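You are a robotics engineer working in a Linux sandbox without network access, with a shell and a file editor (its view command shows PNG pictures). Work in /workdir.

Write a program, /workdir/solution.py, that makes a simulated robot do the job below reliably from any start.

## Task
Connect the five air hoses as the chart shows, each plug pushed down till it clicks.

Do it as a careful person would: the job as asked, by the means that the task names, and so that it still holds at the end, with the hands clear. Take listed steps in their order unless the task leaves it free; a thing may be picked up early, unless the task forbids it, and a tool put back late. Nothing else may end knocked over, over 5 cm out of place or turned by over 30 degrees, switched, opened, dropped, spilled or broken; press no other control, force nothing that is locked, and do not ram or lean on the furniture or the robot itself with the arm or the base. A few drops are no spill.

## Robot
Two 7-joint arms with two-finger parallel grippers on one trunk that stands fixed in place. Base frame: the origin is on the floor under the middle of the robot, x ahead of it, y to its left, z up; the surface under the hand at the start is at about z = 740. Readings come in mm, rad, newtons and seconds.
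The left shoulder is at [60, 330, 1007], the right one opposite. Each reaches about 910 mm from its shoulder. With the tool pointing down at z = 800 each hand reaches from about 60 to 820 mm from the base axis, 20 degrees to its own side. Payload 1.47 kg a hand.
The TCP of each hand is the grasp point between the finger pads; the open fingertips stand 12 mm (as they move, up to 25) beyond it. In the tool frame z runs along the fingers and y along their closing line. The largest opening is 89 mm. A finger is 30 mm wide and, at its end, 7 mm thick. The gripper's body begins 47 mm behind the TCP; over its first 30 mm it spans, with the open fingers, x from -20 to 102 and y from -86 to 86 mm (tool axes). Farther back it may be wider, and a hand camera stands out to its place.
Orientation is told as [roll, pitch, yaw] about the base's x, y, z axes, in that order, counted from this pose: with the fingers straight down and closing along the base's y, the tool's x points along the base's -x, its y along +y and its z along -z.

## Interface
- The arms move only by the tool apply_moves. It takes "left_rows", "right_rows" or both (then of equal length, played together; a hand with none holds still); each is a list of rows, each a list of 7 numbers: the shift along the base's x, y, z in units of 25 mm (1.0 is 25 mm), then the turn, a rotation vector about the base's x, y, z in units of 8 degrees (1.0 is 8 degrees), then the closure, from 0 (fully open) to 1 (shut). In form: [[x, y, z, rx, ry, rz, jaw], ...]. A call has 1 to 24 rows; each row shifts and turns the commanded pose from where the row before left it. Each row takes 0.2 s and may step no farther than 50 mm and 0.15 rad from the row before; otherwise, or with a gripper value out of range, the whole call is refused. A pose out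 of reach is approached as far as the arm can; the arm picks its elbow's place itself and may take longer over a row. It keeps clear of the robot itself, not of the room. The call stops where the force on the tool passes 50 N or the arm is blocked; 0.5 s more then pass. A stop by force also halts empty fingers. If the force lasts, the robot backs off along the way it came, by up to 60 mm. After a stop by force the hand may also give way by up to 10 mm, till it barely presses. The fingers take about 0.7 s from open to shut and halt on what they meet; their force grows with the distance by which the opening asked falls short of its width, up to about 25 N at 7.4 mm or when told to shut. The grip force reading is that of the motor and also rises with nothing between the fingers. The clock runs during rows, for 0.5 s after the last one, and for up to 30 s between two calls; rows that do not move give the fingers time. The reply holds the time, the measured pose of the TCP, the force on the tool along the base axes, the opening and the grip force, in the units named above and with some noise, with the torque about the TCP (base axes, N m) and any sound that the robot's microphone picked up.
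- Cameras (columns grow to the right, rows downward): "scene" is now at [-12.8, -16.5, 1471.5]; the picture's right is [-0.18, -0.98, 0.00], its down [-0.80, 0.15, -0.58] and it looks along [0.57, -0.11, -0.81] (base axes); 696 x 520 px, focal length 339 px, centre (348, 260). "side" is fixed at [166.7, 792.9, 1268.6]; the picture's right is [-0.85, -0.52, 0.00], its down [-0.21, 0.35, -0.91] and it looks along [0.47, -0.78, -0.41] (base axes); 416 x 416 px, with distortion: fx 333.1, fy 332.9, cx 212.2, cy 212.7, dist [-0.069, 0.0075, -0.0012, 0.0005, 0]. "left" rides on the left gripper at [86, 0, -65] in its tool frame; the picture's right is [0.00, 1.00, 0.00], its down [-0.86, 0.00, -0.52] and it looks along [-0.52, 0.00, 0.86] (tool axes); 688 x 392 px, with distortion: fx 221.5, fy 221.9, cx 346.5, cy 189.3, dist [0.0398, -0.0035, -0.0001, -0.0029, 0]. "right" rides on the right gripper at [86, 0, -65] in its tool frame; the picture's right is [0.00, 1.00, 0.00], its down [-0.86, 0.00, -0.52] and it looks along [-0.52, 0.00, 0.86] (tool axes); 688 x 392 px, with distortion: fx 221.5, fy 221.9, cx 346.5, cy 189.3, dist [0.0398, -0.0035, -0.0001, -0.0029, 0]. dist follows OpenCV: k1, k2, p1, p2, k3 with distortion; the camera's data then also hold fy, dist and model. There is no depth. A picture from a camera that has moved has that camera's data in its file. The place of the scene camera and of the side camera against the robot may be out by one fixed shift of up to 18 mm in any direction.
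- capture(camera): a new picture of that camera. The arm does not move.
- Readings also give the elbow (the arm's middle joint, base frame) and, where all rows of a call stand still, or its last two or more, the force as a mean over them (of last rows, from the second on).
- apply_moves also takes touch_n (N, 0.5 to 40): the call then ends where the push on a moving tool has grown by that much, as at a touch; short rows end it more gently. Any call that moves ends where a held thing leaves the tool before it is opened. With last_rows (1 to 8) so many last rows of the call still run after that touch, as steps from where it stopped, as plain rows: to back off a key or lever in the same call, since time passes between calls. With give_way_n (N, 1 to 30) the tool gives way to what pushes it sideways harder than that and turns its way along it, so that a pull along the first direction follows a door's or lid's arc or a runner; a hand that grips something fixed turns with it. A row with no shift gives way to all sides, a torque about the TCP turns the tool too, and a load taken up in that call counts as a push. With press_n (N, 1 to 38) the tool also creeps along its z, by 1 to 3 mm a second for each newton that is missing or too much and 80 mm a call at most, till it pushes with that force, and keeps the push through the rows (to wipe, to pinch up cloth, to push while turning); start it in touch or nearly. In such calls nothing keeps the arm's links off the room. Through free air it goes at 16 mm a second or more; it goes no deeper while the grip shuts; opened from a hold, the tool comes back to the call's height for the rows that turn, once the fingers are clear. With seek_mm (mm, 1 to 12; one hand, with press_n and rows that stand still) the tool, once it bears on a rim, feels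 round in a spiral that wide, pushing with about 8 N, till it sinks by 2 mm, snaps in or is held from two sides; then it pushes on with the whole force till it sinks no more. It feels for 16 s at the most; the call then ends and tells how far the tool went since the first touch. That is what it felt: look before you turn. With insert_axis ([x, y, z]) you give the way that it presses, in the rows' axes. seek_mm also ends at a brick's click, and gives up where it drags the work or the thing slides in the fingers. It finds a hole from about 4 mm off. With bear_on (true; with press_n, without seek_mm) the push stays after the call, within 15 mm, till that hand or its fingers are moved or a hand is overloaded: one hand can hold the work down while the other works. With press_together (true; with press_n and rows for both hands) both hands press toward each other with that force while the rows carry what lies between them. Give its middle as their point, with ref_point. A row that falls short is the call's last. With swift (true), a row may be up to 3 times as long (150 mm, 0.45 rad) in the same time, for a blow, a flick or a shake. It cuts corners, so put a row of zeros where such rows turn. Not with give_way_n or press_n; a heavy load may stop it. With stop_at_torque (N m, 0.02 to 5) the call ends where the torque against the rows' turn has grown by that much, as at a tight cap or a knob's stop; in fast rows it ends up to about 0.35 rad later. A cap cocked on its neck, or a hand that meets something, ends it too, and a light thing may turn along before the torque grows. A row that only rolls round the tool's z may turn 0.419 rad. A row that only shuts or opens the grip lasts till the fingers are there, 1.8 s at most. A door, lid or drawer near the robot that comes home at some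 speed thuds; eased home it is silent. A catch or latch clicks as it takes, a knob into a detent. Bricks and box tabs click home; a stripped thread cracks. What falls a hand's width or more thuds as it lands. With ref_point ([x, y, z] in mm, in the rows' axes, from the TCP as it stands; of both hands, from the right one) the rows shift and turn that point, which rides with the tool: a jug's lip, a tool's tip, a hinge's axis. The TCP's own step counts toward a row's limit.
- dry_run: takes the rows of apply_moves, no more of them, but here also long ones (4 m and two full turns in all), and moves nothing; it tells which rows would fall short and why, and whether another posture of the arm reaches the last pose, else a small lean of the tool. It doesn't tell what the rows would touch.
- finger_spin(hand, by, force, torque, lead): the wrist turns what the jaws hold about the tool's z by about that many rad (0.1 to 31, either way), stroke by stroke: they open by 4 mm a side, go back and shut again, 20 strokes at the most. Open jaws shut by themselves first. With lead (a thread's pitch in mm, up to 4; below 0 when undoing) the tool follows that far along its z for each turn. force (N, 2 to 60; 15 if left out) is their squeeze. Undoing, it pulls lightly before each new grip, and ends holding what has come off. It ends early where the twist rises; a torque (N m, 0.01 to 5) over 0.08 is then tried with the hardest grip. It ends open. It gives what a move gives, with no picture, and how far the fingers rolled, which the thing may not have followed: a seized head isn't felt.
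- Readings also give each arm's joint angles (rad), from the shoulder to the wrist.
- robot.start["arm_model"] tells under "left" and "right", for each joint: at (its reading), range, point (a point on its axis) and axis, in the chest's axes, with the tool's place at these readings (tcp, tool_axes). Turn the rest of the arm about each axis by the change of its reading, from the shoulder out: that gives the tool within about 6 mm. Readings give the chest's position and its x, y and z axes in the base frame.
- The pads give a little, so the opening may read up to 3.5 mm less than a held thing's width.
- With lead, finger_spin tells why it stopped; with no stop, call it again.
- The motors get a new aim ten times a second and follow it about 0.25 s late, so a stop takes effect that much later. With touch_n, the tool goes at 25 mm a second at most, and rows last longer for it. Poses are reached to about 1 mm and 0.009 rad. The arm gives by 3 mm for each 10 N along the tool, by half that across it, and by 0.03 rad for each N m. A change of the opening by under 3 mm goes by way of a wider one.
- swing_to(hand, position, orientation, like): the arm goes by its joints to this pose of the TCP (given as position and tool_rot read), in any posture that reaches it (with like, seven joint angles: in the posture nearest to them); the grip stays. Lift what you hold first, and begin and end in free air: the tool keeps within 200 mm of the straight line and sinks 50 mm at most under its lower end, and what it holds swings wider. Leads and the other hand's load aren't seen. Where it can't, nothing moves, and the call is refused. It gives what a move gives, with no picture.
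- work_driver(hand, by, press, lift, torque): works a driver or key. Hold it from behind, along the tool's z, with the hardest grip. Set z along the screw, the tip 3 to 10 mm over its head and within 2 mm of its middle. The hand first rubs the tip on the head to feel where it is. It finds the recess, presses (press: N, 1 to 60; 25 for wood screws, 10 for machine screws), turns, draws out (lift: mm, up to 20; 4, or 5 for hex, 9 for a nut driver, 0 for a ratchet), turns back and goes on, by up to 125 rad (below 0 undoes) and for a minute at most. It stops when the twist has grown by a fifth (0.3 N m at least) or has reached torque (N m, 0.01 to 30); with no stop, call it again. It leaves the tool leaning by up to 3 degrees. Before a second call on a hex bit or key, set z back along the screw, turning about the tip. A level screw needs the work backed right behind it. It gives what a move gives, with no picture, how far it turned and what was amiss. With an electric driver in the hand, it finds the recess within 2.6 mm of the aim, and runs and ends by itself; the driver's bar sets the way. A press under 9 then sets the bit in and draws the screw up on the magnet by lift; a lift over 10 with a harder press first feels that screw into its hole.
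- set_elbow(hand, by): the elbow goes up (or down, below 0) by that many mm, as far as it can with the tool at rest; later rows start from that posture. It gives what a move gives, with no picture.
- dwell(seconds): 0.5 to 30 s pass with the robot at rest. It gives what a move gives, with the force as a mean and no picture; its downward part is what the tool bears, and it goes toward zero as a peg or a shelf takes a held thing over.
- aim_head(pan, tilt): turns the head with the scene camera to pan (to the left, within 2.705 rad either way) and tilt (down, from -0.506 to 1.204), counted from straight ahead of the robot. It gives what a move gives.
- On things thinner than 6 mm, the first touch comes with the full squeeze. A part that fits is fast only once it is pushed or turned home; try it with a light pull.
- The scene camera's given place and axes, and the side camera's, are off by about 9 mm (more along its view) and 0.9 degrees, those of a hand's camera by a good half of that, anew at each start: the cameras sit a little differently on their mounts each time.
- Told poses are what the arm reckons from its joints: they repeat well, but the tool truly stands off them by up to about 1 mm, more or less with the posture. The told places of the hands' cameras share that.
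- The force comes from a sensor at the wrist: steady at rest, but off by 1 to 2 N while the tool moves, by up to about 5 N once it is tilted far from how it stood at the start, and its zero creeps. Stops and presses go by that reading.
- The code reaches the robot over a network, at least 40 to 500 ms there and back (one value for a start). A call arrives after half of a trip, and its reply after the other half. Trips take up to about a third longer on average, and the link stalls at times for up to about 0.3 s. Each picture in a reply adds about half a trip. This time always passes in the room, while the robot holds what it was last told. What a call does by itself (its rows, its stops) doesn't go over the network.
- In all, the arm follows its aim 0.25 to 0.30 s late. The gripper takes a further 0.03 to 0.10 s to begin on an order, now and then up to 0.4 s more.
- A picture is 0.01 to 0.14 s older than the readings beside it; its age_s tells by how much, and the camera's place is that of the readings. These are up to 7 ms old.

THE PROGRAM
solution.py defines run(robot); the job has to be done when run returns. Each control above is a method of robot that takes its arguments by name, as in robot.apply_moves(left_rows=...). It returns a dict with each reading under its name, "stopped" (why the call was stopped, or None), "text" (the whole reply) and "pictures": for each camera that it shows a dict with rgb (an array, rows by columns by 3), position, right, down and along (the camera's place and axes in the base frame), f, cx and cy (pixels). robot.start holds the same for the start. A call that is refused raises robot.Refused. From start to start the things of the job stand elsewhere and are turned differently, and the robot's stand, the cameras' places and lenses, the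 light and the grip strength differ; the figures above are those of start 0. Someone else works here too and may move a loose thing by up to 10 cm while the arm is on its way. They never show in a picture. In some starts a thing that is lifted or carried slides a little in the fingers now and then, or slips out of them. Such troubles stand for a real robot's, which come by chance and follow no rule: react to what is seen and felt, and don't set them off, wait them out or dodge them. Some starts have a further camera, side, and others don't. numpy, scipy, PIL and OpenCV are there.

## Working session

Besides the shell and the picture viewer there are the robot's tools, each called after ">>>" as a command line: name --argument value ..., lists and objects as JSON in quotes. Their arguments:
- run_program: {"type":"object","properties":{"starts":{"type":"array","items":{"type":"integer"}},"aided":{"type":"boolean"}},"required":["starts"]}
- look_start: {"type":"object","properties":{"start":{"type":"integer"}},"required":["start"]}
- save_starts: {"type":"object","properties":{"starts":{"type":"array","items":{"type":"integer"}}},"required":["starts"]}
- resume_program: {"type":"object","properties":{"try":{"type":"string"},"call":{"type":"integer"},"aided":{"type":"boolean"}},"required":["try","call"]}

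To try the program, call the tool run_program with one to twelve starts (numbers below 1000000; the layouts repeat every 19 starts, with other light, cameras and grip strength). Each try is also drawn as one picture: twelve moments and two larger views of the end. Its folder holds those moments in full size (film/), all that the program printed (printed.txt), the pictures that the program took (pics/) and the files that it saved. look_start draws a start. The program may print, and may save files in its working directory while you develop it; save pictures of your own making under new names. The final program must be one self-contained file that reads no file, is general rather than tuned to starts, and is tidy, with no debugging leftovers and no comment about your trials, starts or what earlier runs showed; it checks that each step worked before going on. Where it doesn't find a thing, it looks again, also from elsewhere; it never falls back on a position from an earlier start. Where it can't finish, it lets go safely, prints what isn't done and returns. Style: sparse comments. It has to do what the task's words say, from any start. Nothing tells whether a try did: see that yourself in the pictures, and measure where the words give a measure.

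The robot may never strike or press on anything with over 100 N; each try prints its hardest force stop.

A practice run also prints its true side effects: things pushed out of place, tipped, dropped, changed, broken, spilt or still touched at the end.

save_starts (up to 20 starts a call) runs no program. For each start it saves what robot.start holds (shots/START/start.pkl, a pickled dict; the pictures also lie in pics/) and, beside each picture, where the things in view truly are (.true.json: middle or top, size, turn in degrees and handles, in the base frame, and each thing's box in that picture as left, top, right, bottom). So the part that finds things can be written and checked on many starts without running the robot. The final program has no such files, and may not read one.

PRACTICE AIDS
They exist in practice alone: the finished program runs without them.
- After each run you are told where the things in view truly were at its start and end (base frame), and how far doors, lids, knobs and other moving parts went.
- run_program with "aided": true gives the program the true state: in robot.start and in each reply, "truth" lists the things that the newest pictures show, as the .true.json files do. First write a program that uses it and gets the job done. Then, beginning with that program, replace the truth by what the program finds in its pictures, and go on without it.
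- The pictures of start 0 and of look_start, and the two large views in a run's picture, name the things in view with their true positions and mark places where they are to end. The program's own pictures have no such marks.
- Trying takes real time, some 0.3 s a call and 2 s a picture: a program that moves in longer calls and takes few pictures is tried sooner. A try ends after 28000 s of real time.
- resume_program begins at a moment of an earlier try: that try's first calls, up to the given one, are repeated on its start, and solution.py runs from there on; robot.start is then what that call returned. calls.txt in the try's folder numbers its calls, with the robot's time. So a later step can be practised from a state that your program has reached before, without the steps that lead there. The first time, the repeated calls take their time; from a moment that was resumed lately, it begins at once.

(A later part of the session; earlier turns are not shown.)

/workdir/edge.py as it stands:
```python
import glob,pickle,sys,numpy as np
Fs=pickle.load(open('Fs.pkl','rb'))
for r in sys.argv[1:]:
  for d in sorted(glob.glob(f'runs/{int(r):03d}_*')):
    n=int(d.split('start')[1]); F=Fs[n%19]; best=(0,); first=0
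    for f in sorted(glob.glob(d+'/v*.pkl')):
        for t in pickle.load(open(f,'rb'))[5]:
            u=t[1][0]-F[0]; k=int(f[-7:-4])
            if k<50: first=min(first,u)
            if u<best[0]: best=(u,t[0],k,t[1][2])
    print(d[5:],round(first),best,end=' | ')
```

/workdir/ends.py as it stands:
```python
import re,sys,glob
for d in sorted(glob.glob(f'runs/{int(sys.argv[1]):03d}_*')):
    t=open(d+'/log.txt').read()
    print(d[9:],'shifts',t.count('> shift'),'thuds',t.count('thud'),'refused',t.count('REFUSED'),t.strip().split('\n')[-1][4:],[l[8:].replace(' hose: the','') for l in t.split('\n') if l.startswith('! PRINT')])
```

>>> run_program --starts '[380,382,387,392,393,396]' --aided true

```text
start 380: the program ran to its end; ended at 1352 s after 763 calls; force stops 0; side effects: none; picture: runs/010_start380/film.png
truly, at the start (base frame, mm): white air hose middle [556.0, 119.0, 744.0]; white hose plug middle [561.0, 274.0, 748.0], turned 178.0 degrees; white hose plug middle [551.0, -37.0, 748.0], turned 178.0 degrees; green air hose middle [578.0, -290.0, 744.0]; green hose plug middle [566.0, -135.0, 748.0], turned -176.0 degrees; green hose plug middle [589.0, -445.0, 748.0], turned -176.0 degrees; red air hose middle [512.0, -330.0, 744.0]; red hose plug middle [513.0, -175.0, 748.0], turned 180.0 degrees; red hose plug middle [510.0, -486.0, 748.0], turned 180.0 degrees; blue air hose middle [426.0, 40.0, 744.0]; blue hose plug middle [477.0, 187.0, 748.0], turned 161.0 degrees; blue hose plug middle [375.0, -107.0, 748.0], turned 161.0 degrees; yellow air hose middle [463.0, -207.0, 744.0]; yellow hose plug middle [454.0, -52.0, 748.0], turned -176.0 degrees; yellow hose plug middle [472.0, -362.0, 748.0], turned -176.0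 degrees
truly, at the end (base frame, mm): white air hose middle [651.0, 43.0, 877.0]; white hose plug middle [665.0, 112.0, 810.0], turned -29.0 degrees; white hose plug middle [629.0, -8.0, 783.0], turned -172.0 degrees; green air hose middle [650.0, -139.0, 851.0]; green hose plug middle [628.0, -54.0, 782.0], turned 33.0 degrees; green hose plug middle [695.0, -200.0, 776.0], turned 166.0 degrees; red air hose middle [683.0, -76.0, 850.0]; red hose plug middle [627.0, -100.0, 783.0], turned -100.0 degrees; blue air hose middle [669.0, -217.0, 854.0]; blue hose plug middle [628.0, -146.0, 782.0], turned 97.0 degrees; blue hose plug middle [695.0, -295.0, 776.0], turned -156.0 degrees; yellow air hose middle [665.0, -131.0, 858.0]; yellow hose plug middle [628.0, -192.0, 782.0], turned -170.0 degrees; yellow hose plug middle [696.0, -105.0, 777.0], turned -40.0 degrees
yellow hose: the plug slipped out of the fingers
yellow hose: the plug did not click
yellow hose: the plug slipped out of the fingers
yellow hose: the plug slipped out of the fingers
yellow hose: the plug did not click
green hose: the plug did not click
green hose: no hand can get at the plug
green hose: no hand can get at the plug
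green hose: no hand can get at the plug
green hose: no hand can get at the plug
green hose: no hand can get at the plug
green hose: no hand can get at the plug
green hose: no hand can get at the plug
red hose: the fingers met something beside the plug
red hose: the fingers did not close on the plug alone
yellow hose: no hand can get at the plug

start 382: the program ran to its end; ended at 1433 s after 901 calls; force stops 1, the hardest at 50 N; side effects: none; picture: runs/010_start382/film.png
truly, at the start (base frame, mm): white air hose middle [618.0, 237.0, 744.0]; white hose plug middle [616.0, 392.0, 748.0], turned -180.0 degrees; white hose plug middle [618.0, 81.0, 748.0], turned -179.0 degrees; green air hose middle [628.0, -172.0, 744.0]; green hose plug middle [622.0, -17.0, 748.0], turned 178.0 degrees; green hose plug middle [637.0, -327.0, 748.0], turned 6.0 degrees; red air hose middle [454.0, -124.0, 744.0]; red hose plug middle [412.0, 26.0, 748.0], turned -164.0 degrees; red hose plug middle [495.0, -274.0, 748.0], turned -164.0 degrees; blue air hose middle [555.0, 208.0, 744.0]; blue hose plug middle [530.0, 362.0, 748.0], turned -171.0 degrees; blue hose plug middle [581.0, 55.0, 748.0], turned -171.0 degrees; yellow air hose middle [584.0, -11.0, 747.0]; yellow hose plug middle [505.0, 123.0, 748.0], turned 27.0 degrees; yellow hose plug middle [660.0, -146.0, 748.0], turned -135.0 degrees
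truly, at the end (base frame, mm): white air hose middle [727.0, 193.0, 837.0]; white hose plug middle [715.0, 262.0, 810.0], turned 0.0 degrees; white hose plug middle [653.0, 176.0, 754.0], turned -139.0 degrees; green air hose middle [729.0, 27.0, 850.0]; green hose plug middle [678.0, 97.0, 782.0], turned 87.0 degrees; green hose plug middle [745.0, -50.0, 776.0], turned -131.0 degrees; red air hose middle [475.0, -102.0, 748.0]; red hose plug middle [603.0, -124.0, 749.0], turned -54.0 degrees; red hose plug middle [409.0, 21.0, 748.0], turned 11.0 degrees; blue air hose middle [716.0, -73.0, 854.0]; blue hose plug middle [678.0, 4.0, 782.0], turned 61.0 degrees; blue hose plug middle [745.0, -145.0, 777.0], turned -168.0 degrees; yellow air hose middle [681.0, 27.0, 834.0]; yellow hose plug middle [745.0, 45.0, 776.0], turned 62.0 degrees; yellow hose plug middle [679.0, -42.0, 782.0], turned 58.0 degrees
yellow hose: the plug slipped out of the fingers
yellow hose: the plug slipped out of the fingers
yellow hose: the plug did not click
yellow hose: the plug slipped out of the fingers
yellow hose: the fingers met something beside the plug
green hose: the plug slipped out of the fingers
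red hose: the plug slipped out of the fingers
red hose: the plug slipped out of the fingers
red hose: the plug did not click
red hose: no hand can get at the plug
red hose: no hand can get at the plug
red hose: no hand can get at the plug
white hose: no hand can get at the plug
white hose: no hand can get at the plug
white hose: no hand can get at the plug
white hose: no hand can get at the plug
white hose: no hand can get at the plug
white hose: no hand can get at the plug
white hose: no hand can get at the plug
yellow hose: the plug is no longer where it was seen
yellow hose: the fingers met something beside the plug
 in look
    picture = self.robot.capture(camera=self.hand)["pictures"][self.hand]
              ~~~~~~~~~~~~~~~~~~^^^^^^^^^^^^^^^^^^
  File "solution.py", line 1306, in call
    if _n[0] > 900: raise RuntimeError('too long')
                    ^^^^^^^^^^^^^^^^^^^^^^^^^^^^^^
RuntimeError: too long

start 387: the program ran to its end; ended at 1512 s after 901 calls; force stops 1, the hardest at 57 N; side effects: none; picture: runs/010_start387/film.png
truly, at the start (base frame, mm): white air hose middle [612.0, 150.0, 744.0]; white hose plug middle [607.0, 305.0, 748.0], turned -178.0 degrees; white hose plug middle [617.0, -6.0, 748.0], turned -179.0 degrees; green air hose middle [611.0, -256.0, 744.0]; green hose plug middle [610.0, -100.0, 748.0], turned -180.0 degrees; green hose plug middle [610.0, -411.0, 748.0], turned -180.0 degrees; red air hose middle [476.0, -142.0, 744.0]; red hose plug middle [448.0, 11.0, 748.0], turned -169.0 degrees; red hose plug middle [504.0, -295.0, 748.0], turned -169.0 degrees; blue air hose middle [523.0, 166.0, 744.0]; blue hose plug middle [508.0, 320.0, 748.0], turned -175.0 degrees; blue hose plug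 middle [537.0, 11.0, 748.0], turned 7.0 degrees; yellow air hose middle [531.0, 25.0, 747.0]; yellow hose plug middle [603.0, 159.0, 749.0], turned 162.0 degrees; yellow hose plug middle [500.0, -126.0, 748.0], turned -4.0 degrees
truly, at the end (base frame, mm): white air hose middle [778.0, 90.0, 833.0]; white hose plug middle [715.0, 163.0, 810.0], turned -30.0 degrees; white hose plug middle [772.0, -9.0, 755.0], turned -65.0 degrees; green air hose middle [714.0, -86.0, 854.0]; green hose plug middle [678.0, -4.0, 782.0], turned 99.0 degrees; green hose plug middle [745.0, -150.0, 777.0], turned -121.0 degrees; red air hose middle [571.0, -5.0, 746.0]; red hose plug middle [609.0, 143.0, 752.0], turned -28.0 degrees; red hose plug middle [507.0, -146.0, 748.0], turned 161.0 degrees; blue air hose middle [712.0, -174.0, 855.0]; blue hose plug middle [745.0, -245.0, 777.0], turned -35.0 degrees; blue hose plug middle [679.0, -96.0, 783.0], turned 77.0 degrees; yellow air hose middle [723.0, -84.0, 857.0]; yellow hose plug middle [678.0, -142.0, 782.0], turned 57.0 degrees; yellow hose plug middle [745.0, -55.0, 776.0], turned -131.0 degrees
blue hose: the plug slipped out of the fingers
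red hose: the plug slipped out of the fingers
red hose: the plug slipped out of the fingers
red hose: no loose plug was found
red hose: the plug did not click
red hose: the fingers met something beside the plug
white hose: the plug slipped out of the fingers
white hose: the plug slipped out of the fingers
white hose: the plug did not click
white hose: the fingers did not close on the plug alone
white hose: no hand can get at the plug
white hose: no hand can get at the plug
white hose: no hand can get at the plug
red hose: the plug is no longer where it was seen
red hose: the plug is no longer where it was seen
red hose: the plug is no longer where it was seen
red hose: the plug is no longer where it was seen
red hose: the plug is no longer where it was seen
red hose: the plug is no longer where it was seen
red hose: the plug did not get to its socket
red hose: the plug did not click
ows(part), **options))["stopped"] or not self.is_at(*part[-1]):
                 ~~~~~~~~~~~~~~~~~~~~~~^^^^^^^^^^^^^^^^^^^^^^^^^^^^^^
  File "solution.py", line 1306, in call
    if _n[0] > 900: raise RuntimeError('too long')
                    ^^^^^^^^^^^^^^^^^^^^^^^^^^^^^^
RuntimeError: too long

start 392: the program ran to its end; ended at 810 s after 517 calls; force stops 0; side effects: none; picture: runs/010_start392/film.png
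truly, at the start (base frame, mm): white air hose middle [525.0, 134.0, 744.0]; white hose plug middle [541.0, 288.0, 748.0], turned 174.0 degrees; white hose plug middle [508.0, -21.0, 748.0], turned 174.0 degrees; green air hose middle [515.0, -295.0, 744.0]; green hose plug middle [513.0, -139.0, 748.0], turned -179.0 degrees; green hose plug middle [516.0, -451.0, 748.0], turned -179.0 degrees; red air hose middle [369.0, -242.0, 744.0]; red hose plug middle [371.0, -87.0, 748.0], turned 0.0 degrees; red hose plug middle [365.0, -398.0, 748.0], turned 178.0 degrees; blue air hose middle [436.0, 108.0, 744.0]; blue hose plug middle [421.0, 263.0, 748.0], turned -178.0 degrees; blue hose plug middle [451.0, -47.0, 748.0], turned -175.0 degrees; yellow air hose middle [367.0, -67.0, 746.0]; yellow hose plug middle [317.0, 76.0, 748.0], turned 34.0 degrees; yellow hose plug middle [356.0, -217.0, 748.0], turned -178.0 degrees
truly, at the end (base frame, mm): white air hose middle [600.0, 93.0, 875.0]; white hose plug middle [615.0, 163.0, 810.0], turned -21.0 degrees; white hose plug middle [578.0, 42.0, 782.0], turned 138.0 degrees; green air hose middle [603.0, -85.0, 854.0]; green hose plug middle [578.0, -4.0, 782.0], turned -31.0 degrees; green hose plug middle [645.0, -150.0, 776.0], turned 24.0 degrees; red air hose middle [613.0, -8.0, 860.0]; red hose plug middle [645.0, 40.0, 776.0], turned -21.0 degrees; red hose plug middle [579.0, -50.0, 782.0], turned 45.0 degrees; blue air hose middle [610.0, -171.0, 854.0]; blue hose plug middle [578.0, -96.0, 782.0], turned 63.0 degrees; blue hose plug middle [645.0, -245.0, 776.0], turned -163.0 degrees; yellow air hose middle [624.0, -91.0, 858.0]; yellow hose plug middle [645.0, -55.0, 776.0], turned -19.0 degrees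; yellow hose plug middle [578.0, -142.0, 782.0], turned 28.0 degrees
yellow hose: the plug slipped out of the fingers
green hose: the plug slipped out of the fingers
green hose: the plug slipped out of the fingers
green hose: the plug did not click
green hose: the plug did not click

start 393: the program ran to its end; ended at 1306 s after 735 calls; force stops 1, the hardest at 56 N; side effects: none; picture: runs/010_start393/film.png
truly, at the start (base frame, mm): white air hose middle [572.0, 206.0, 744.0]; white hose plug middle [586.0, 361.0, 748.0], turned 175.0 degrees; white hose plug middle [557.0, 51.0, 748.0], turned 175.0 degrees; green air hose middle [563.0, -175.0, 744.0]; green hose plug middle [559.0, -19.0, 748.0], turned -178.0 degrees; green hose plug middle [567.0, -330.0, 748.0], turned -178.0 degrees; red air hose middle [500.0, -214.0, 744.0]; red hose plug middle [511.0, -59.0, 748.0], turned 176.0 degrees; red hose plug middle [488.0, -369.0, 748.0], turned 176.0 degrees; blue air hose middle [430.0, 178.0, 744.0]; blue hose plug middle [424.0, 333.0, 748.0], turned -178.0 degrees; blue hose plug middle [435.0, 22.0, 748.0], turned -178.0 degrees; yellow air hose middle [476.0, -24.0, 744.0]; yellow hose plug middle [477.0, 132.0, 748.0], turned -180.0 degrees; yellow hose plug middle [475.0, -180.0, 748.0], turned 180.0 degrees
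truly, at the end (base frame, mm): white air hose middle [649.0, 142.0, 875.0]; white hose plug middle [665.0, 213.0, 810.0], turned -25.0 degrees; white hose plug middle [629.0, 92.0, 782.0], turned 123.0 degrees; green air hose middle [649.0, -38.0, 852.0]; green hose plug middle [628.0, 46.0, 782.0], turned 19.0 degrees; green hose plug middle [695.0, -100.0, 776.0], turned -25.0 degrees; red air hose middle [659.0, 55.0, 860.0]; red hose plug middle [695.0, 90.0, 776.0], turned 100.0 degrees; red hose plug middle [628.0, 0.0, 782.0], turned -5.0 degrees; blue air hose middle [656.0, -122.0, 854.0]; blue hose plug middle [628.0, -46.0, 782.0], turned 115.0 degrees; blue hose plug middle [694.0, -195.0, 777.0], turned 164.0 degrees; yellow air hose middle [672.0, -42.0, 859.0]; yellow hose plug middle [695.0, -5.0, 776.0], turned -28.0 degrees; yellow hose plug middle [628.0, -92.0, 782.0], turned 63.0 degrees
green hose: the plug did not click
green hose: the plug slipped out of the fingers
green hose: the plug is no longer where it was seen
green hose: the plug slipped out of the fingers
blue hose: the plug did not click
red hose: the plug slipped out of the fingers
red hose: the plug did not click

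start 396: the program ran to its end; ended at 555 s after 352 calls; force stops 0; side effects: none; picture: runs/010_start396/film.png
truly, at the start (base frame, mm): white air hose middle [549.0, 209.0, 744.0]; white hose plug middle [551.0, 364.0, 748.0], turned 179.0 degrees; white hose plug middle [546.0, 53.0, 748.0], turned 179.0 degrees; green air hose middle [587.0, -229.0, 744.0]; green hose plug middle [562.0, -76.0, 748.0], turned -171.0 degrees; green hose plug middle [612.0, -383.0, 748.0], turned -170.0 degrees; red air hose middle [517.0, -194.0, 744.0]; red hose plug middle [512.0, -39.0, 748.0], turned -178.0 degrees; red hose plug middle [521.0, -350.0, 748.0], turned -178.0 degrees; blue air hose middle [436.0, 144.0, 744.0]; blue hose plug middle [450.0, 299.0, 748.0], turned 175.0 degrees; blue hose plug middle [422.0, -11.0, 748.0], turned 175.0 degrees; yellow air hose middle [472.0, 49.0, 744.0]; yellow hose plug middle [467.0, 205.0, 748.0], turned -178.0 degrees; yellow hose plug middle [476.0, -106.0, 748.0], turned -178.0 degrees
truly, at the end (base frame, mm): white air hose middle [651.0, 143.0, 876.0]; white hose plug middle [665.0, 213.0, 811.0], turned -19.0 degrees; white hose plug middle [629.0, 92.0, 782.0], turned 151.0 degrees; green air hose middle [664.0, -27.0, 856.0]; green hose plug middle [628.0, 45.0, 783.0], turned 160.0 degrees; green hose plug middle [695.0, -100.0, 776.0], turned -121.0 degrees; red air hose middle [666.0, 42.0, 860.0]; red hose plug middle [695.0, 90.0, 776.0], turned -18.0 degrees; red hose plug middle [629.0, 0.0, 783.0], turned 55.0 degrees; blue air hose middle [658.0, -121.0, 854.0]; blue hose plug middle [629.0, -46.0, 782.0], turned 77.0 degrees; blue hose plug middle [695.0, -195.0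, 776.0], turned -157.0 degrees; yellow air hose middle [673.0, -35.0, 856.0]; yellow hose plug middle [695.0, -5.0, 776.0], turned -28.0 degrees; yellow hose plug middle [628.0, -92.0, 783.0], turned 74.0 degrees
blue hose: the plug slipped out of the fingers
```

```bash
cd /workdir; python3 ends.py 10 | cut -c1-1300 | sed "s/plug //g; s/ hose//g; s/slipped out of the fingers/slip/g; s/no hand can get at the plug/nohand/g; s/is no longer where it was seen/gone/g; s/', '/; /g"; python3 edge.py 10; echo; grep -h -B3 'passed\|blocked\|limit' runs/010_*/log.txt | grep -v 'dry\|LOOK' | grep -B2 'passed\|blocked' | cut -c1-330 | head -20
```

```text
start380 shifts 7 thuds 0 refused 5 real 1979.19 cpu 75.59 calls 758 ["61 INJECT drop yellow['yellow; 4']", '72 yellow slip; 135 yellow did not click', "145 INJECT drop yellow['yellow; 4']", '156 yellow slip', "185 INJECT drop yellow['yellow; 4']", '196 yellow slip', "206 INJECT miss yellow['yellow; 4']", '232 yellow did not click', "242 INJECT drop green['green; 1']", '265 green did not click; 303 green: nohand; 310 green: nohand; 317 green: nohand; 324 green: nohand; 331 green: nohand; 338 green: nohand; 345 green: nohand; 475 red fingers met something beside the plug; 520 red fingers did not close on the alone; 621 yellow: nohand']
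start382 shifts 14 thuds 2 refused 0 real 2158.19 cpu 106.60 calls 901 ["57 INJECT drop yellow['yellow; 4']", '68 yellow slip', "97 INJECT drop yellow['yellow; 4']", '108 yellow slip', "140 INJECT miss yellow['yellow; 4']", '166 yellow did not click', "179 INJECT drop yellow['yellow; 4']", '191 yellow slip; 329 yellow fingers met something beside the plug', "409 INJECT drop green['1']", '420 green slip; 559 red slip; 580 red slip; 628 red did not click; 639 red: nohand; 649 red: nohand; 659 red: nohand; 718 white: nohand; 725 white: nohand; 732 white: nohand; 739 white: nohand; 746 white: nohand; 753 white: nohand; 760 white: nohand; 785 yellow gone; 852 yellow fingers met something beside the plug; 901  in look']
start387 shifts 14 thuds 0 refused 0 real 2213.83 cpu 99.32 calls 901 ["209 INJECT drop blue['blue; 3']", '220 blue slip', "278 INJECT drop red['red; 2']", '289 red slip', "299 INJECT drop red['red; 2']", '311 red slip; 375 red: no loose was found; 446 red did not click; 462 red fingers met something beside the plug', "499 INJECT drop white['IN']", '510 white slip', "520 INJECT drop white['IN']", '531 white slip; 557 white did not click; 574 white fingers did not close on the alone; 582 white: nohand; 589 white: nohand; 596 white: nohand; 621 red gone; 657 red gone; 674 red gone; 691 red gone; 708 red gone; 725 red gone; 830 red did not get to its socket; 865 red did not click; 901 ows(part), **options))["stopped"] or not self.is_at(*part[-1]):']
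start392 shifts 2 thuds 0 refused 0 real 1275.81 cpu 47.06 calls 517 ["88 INJECT drop yellow['4']", '99 yellow slip', "135 INJECT drop green['green; 1']", '146 green slip', "156 INJECT drop green['green; 1']", '167 green slip', "177 INJECT miss green['green; 1']", '209 green did not click', "219 INJECT miss green['green; 1']", '254 green did not click']
start393 shifts 6 thuds 2 refused 6 real 1848.71 cpu 64.15 calls 729 ["110 INJECT miss green['green; 1']", '148 green did not click', "158 INJECT drop green['green; 1']", '170 green slip; 187 green gone', "265 INJECT drop green['1']", '276 green slip', "354 INJECT miss blue['blue; 3']", '380 blue did not click', "460 INJECT miss red['red; 2']", '485 red slip; 588 red did not click']
start396 shifts 0 thuds 0 refused 0 real 885.13 cpu 35.85 calls 352 ["191 INJECT drop blue['3']", '202 blue slip']
010_start380 -253 (np.float64(-253.0), 'b', 2, 748.0) | 010_start382 -266 (np.float64(-298.0), 'r', 633, 748.0) | 010_start387 -230 (np.float64(-238.0), 'r', 812, 748.0) | 010_start392 -261 (np.float64(-261.0), 'y', 2, 748.0) | 010_start393 -204 (np.float64(-212.0), 'b', 385, 748.0) | 010_start396 -206 (np.float64(-206.0), 'b', 2, 748.0) | 
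  158 ap l 266.60 [721.2,51.7,803.2] [0.0,-0.58,-0.35] [0.74,0.82,-0.35,1.63,0.73,0.2,2.69] [3.9,-1.9,17.3] w 15.60 y[738.0,45.0,791.0]t169 ih[-10.1,-0.6,17.6] h [0.3,-0.6,13.2] T [140.0,-570.0,180.0]  
  159 ap l 267.90 [721.5,52.3,801.4] [-0.01,-0.57,-0.34] [0.73,0.82,-0.34,1.63,0.73,0.2,2.68] [4.0,-3.6,19.1] w 15.60 y[739.0,46.0,790.0]t168 ih[-11.1,0.1,17.2] h [0.5,-0.1,11.3] T [-80.0,-380.0,50.0]  
  160 ap l 269.40 [720.1,52.9,795.6] [0.0,-0.57,-0.35] [0.74,0.83,-0.35,1.63,0.73,0.19,2.68] [-0.6,-0.2,3.3] w 15.60 y[740.0,46.0,795.0]t166 ih[-19.0,0.3,9.4] h [-0.87,0.75,5.44] T [30.0,-60.0,30.0]  the force on the tool passed its limit at 50 N (the readings are from after the stop); the commanded pose is now the measured one
--
< take Plug([602.9,132.3,749.3] way 73 dip 1 m 0.98) err 2 held [-3.2,0.0,26.3]
  825 ap l 1363.70 [657.8,44.7,839.8] [0.0,-0.57,-0.35] [0.85,0.59,-0.37,1.91,0.59,0.13,2.82] [-4.3,-4.6,0.9] w 15.50 r[673.0,39.0,816.0]t15 ih[-2.3,-0.2,26.3]  
  826 ap l 1366.20 [691.6,33.3,837.4] [-0.03,-0.5,-0.34] [0.83,0.71,-0.43,1.69,0.61,0.34,2.83] [-16.2,-1.2,8.5] w 15.90 r[702.0,29.0,815.0]t41 ih[-0.7,0.1,22.5]  the force on the tool passed its limit at 57 N (the readings are from after the stop); the commanded pose is now the measured one
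--
> push 134
  135 ap r 249.40 [680.8,-127.6,794.0] [0.01,-0.54,1.03] [0.25,0.66,0.01,1.75,0.87,0.49,1.63] [-28.5,-25.6,23.7] w 15.60 g[682.0,-125.0,789.0]t10 ih[-1.49,0.25,3.24] h [-5.7,-13.7,7.2] T [-620.0,830.0,150.0]  
  136 ap r 250.90 [681.3,-126.9,795.0] [0.01,-0.55,1.03] [0.24,0.66,0.02,1.75,0.88,0.5,1.62] [-2.0,-0.2,4.1] w 15.60 g[683.0,-124.0,790.0]t10 ih[-1.9,-0.05,3.5] h [-5.2,-12.9,8.3] T [100.0,160.0,140.0]  the force on the tool passed its limit at 56 N (the readings are from after the stop); the commanded pose is now the measured o
```

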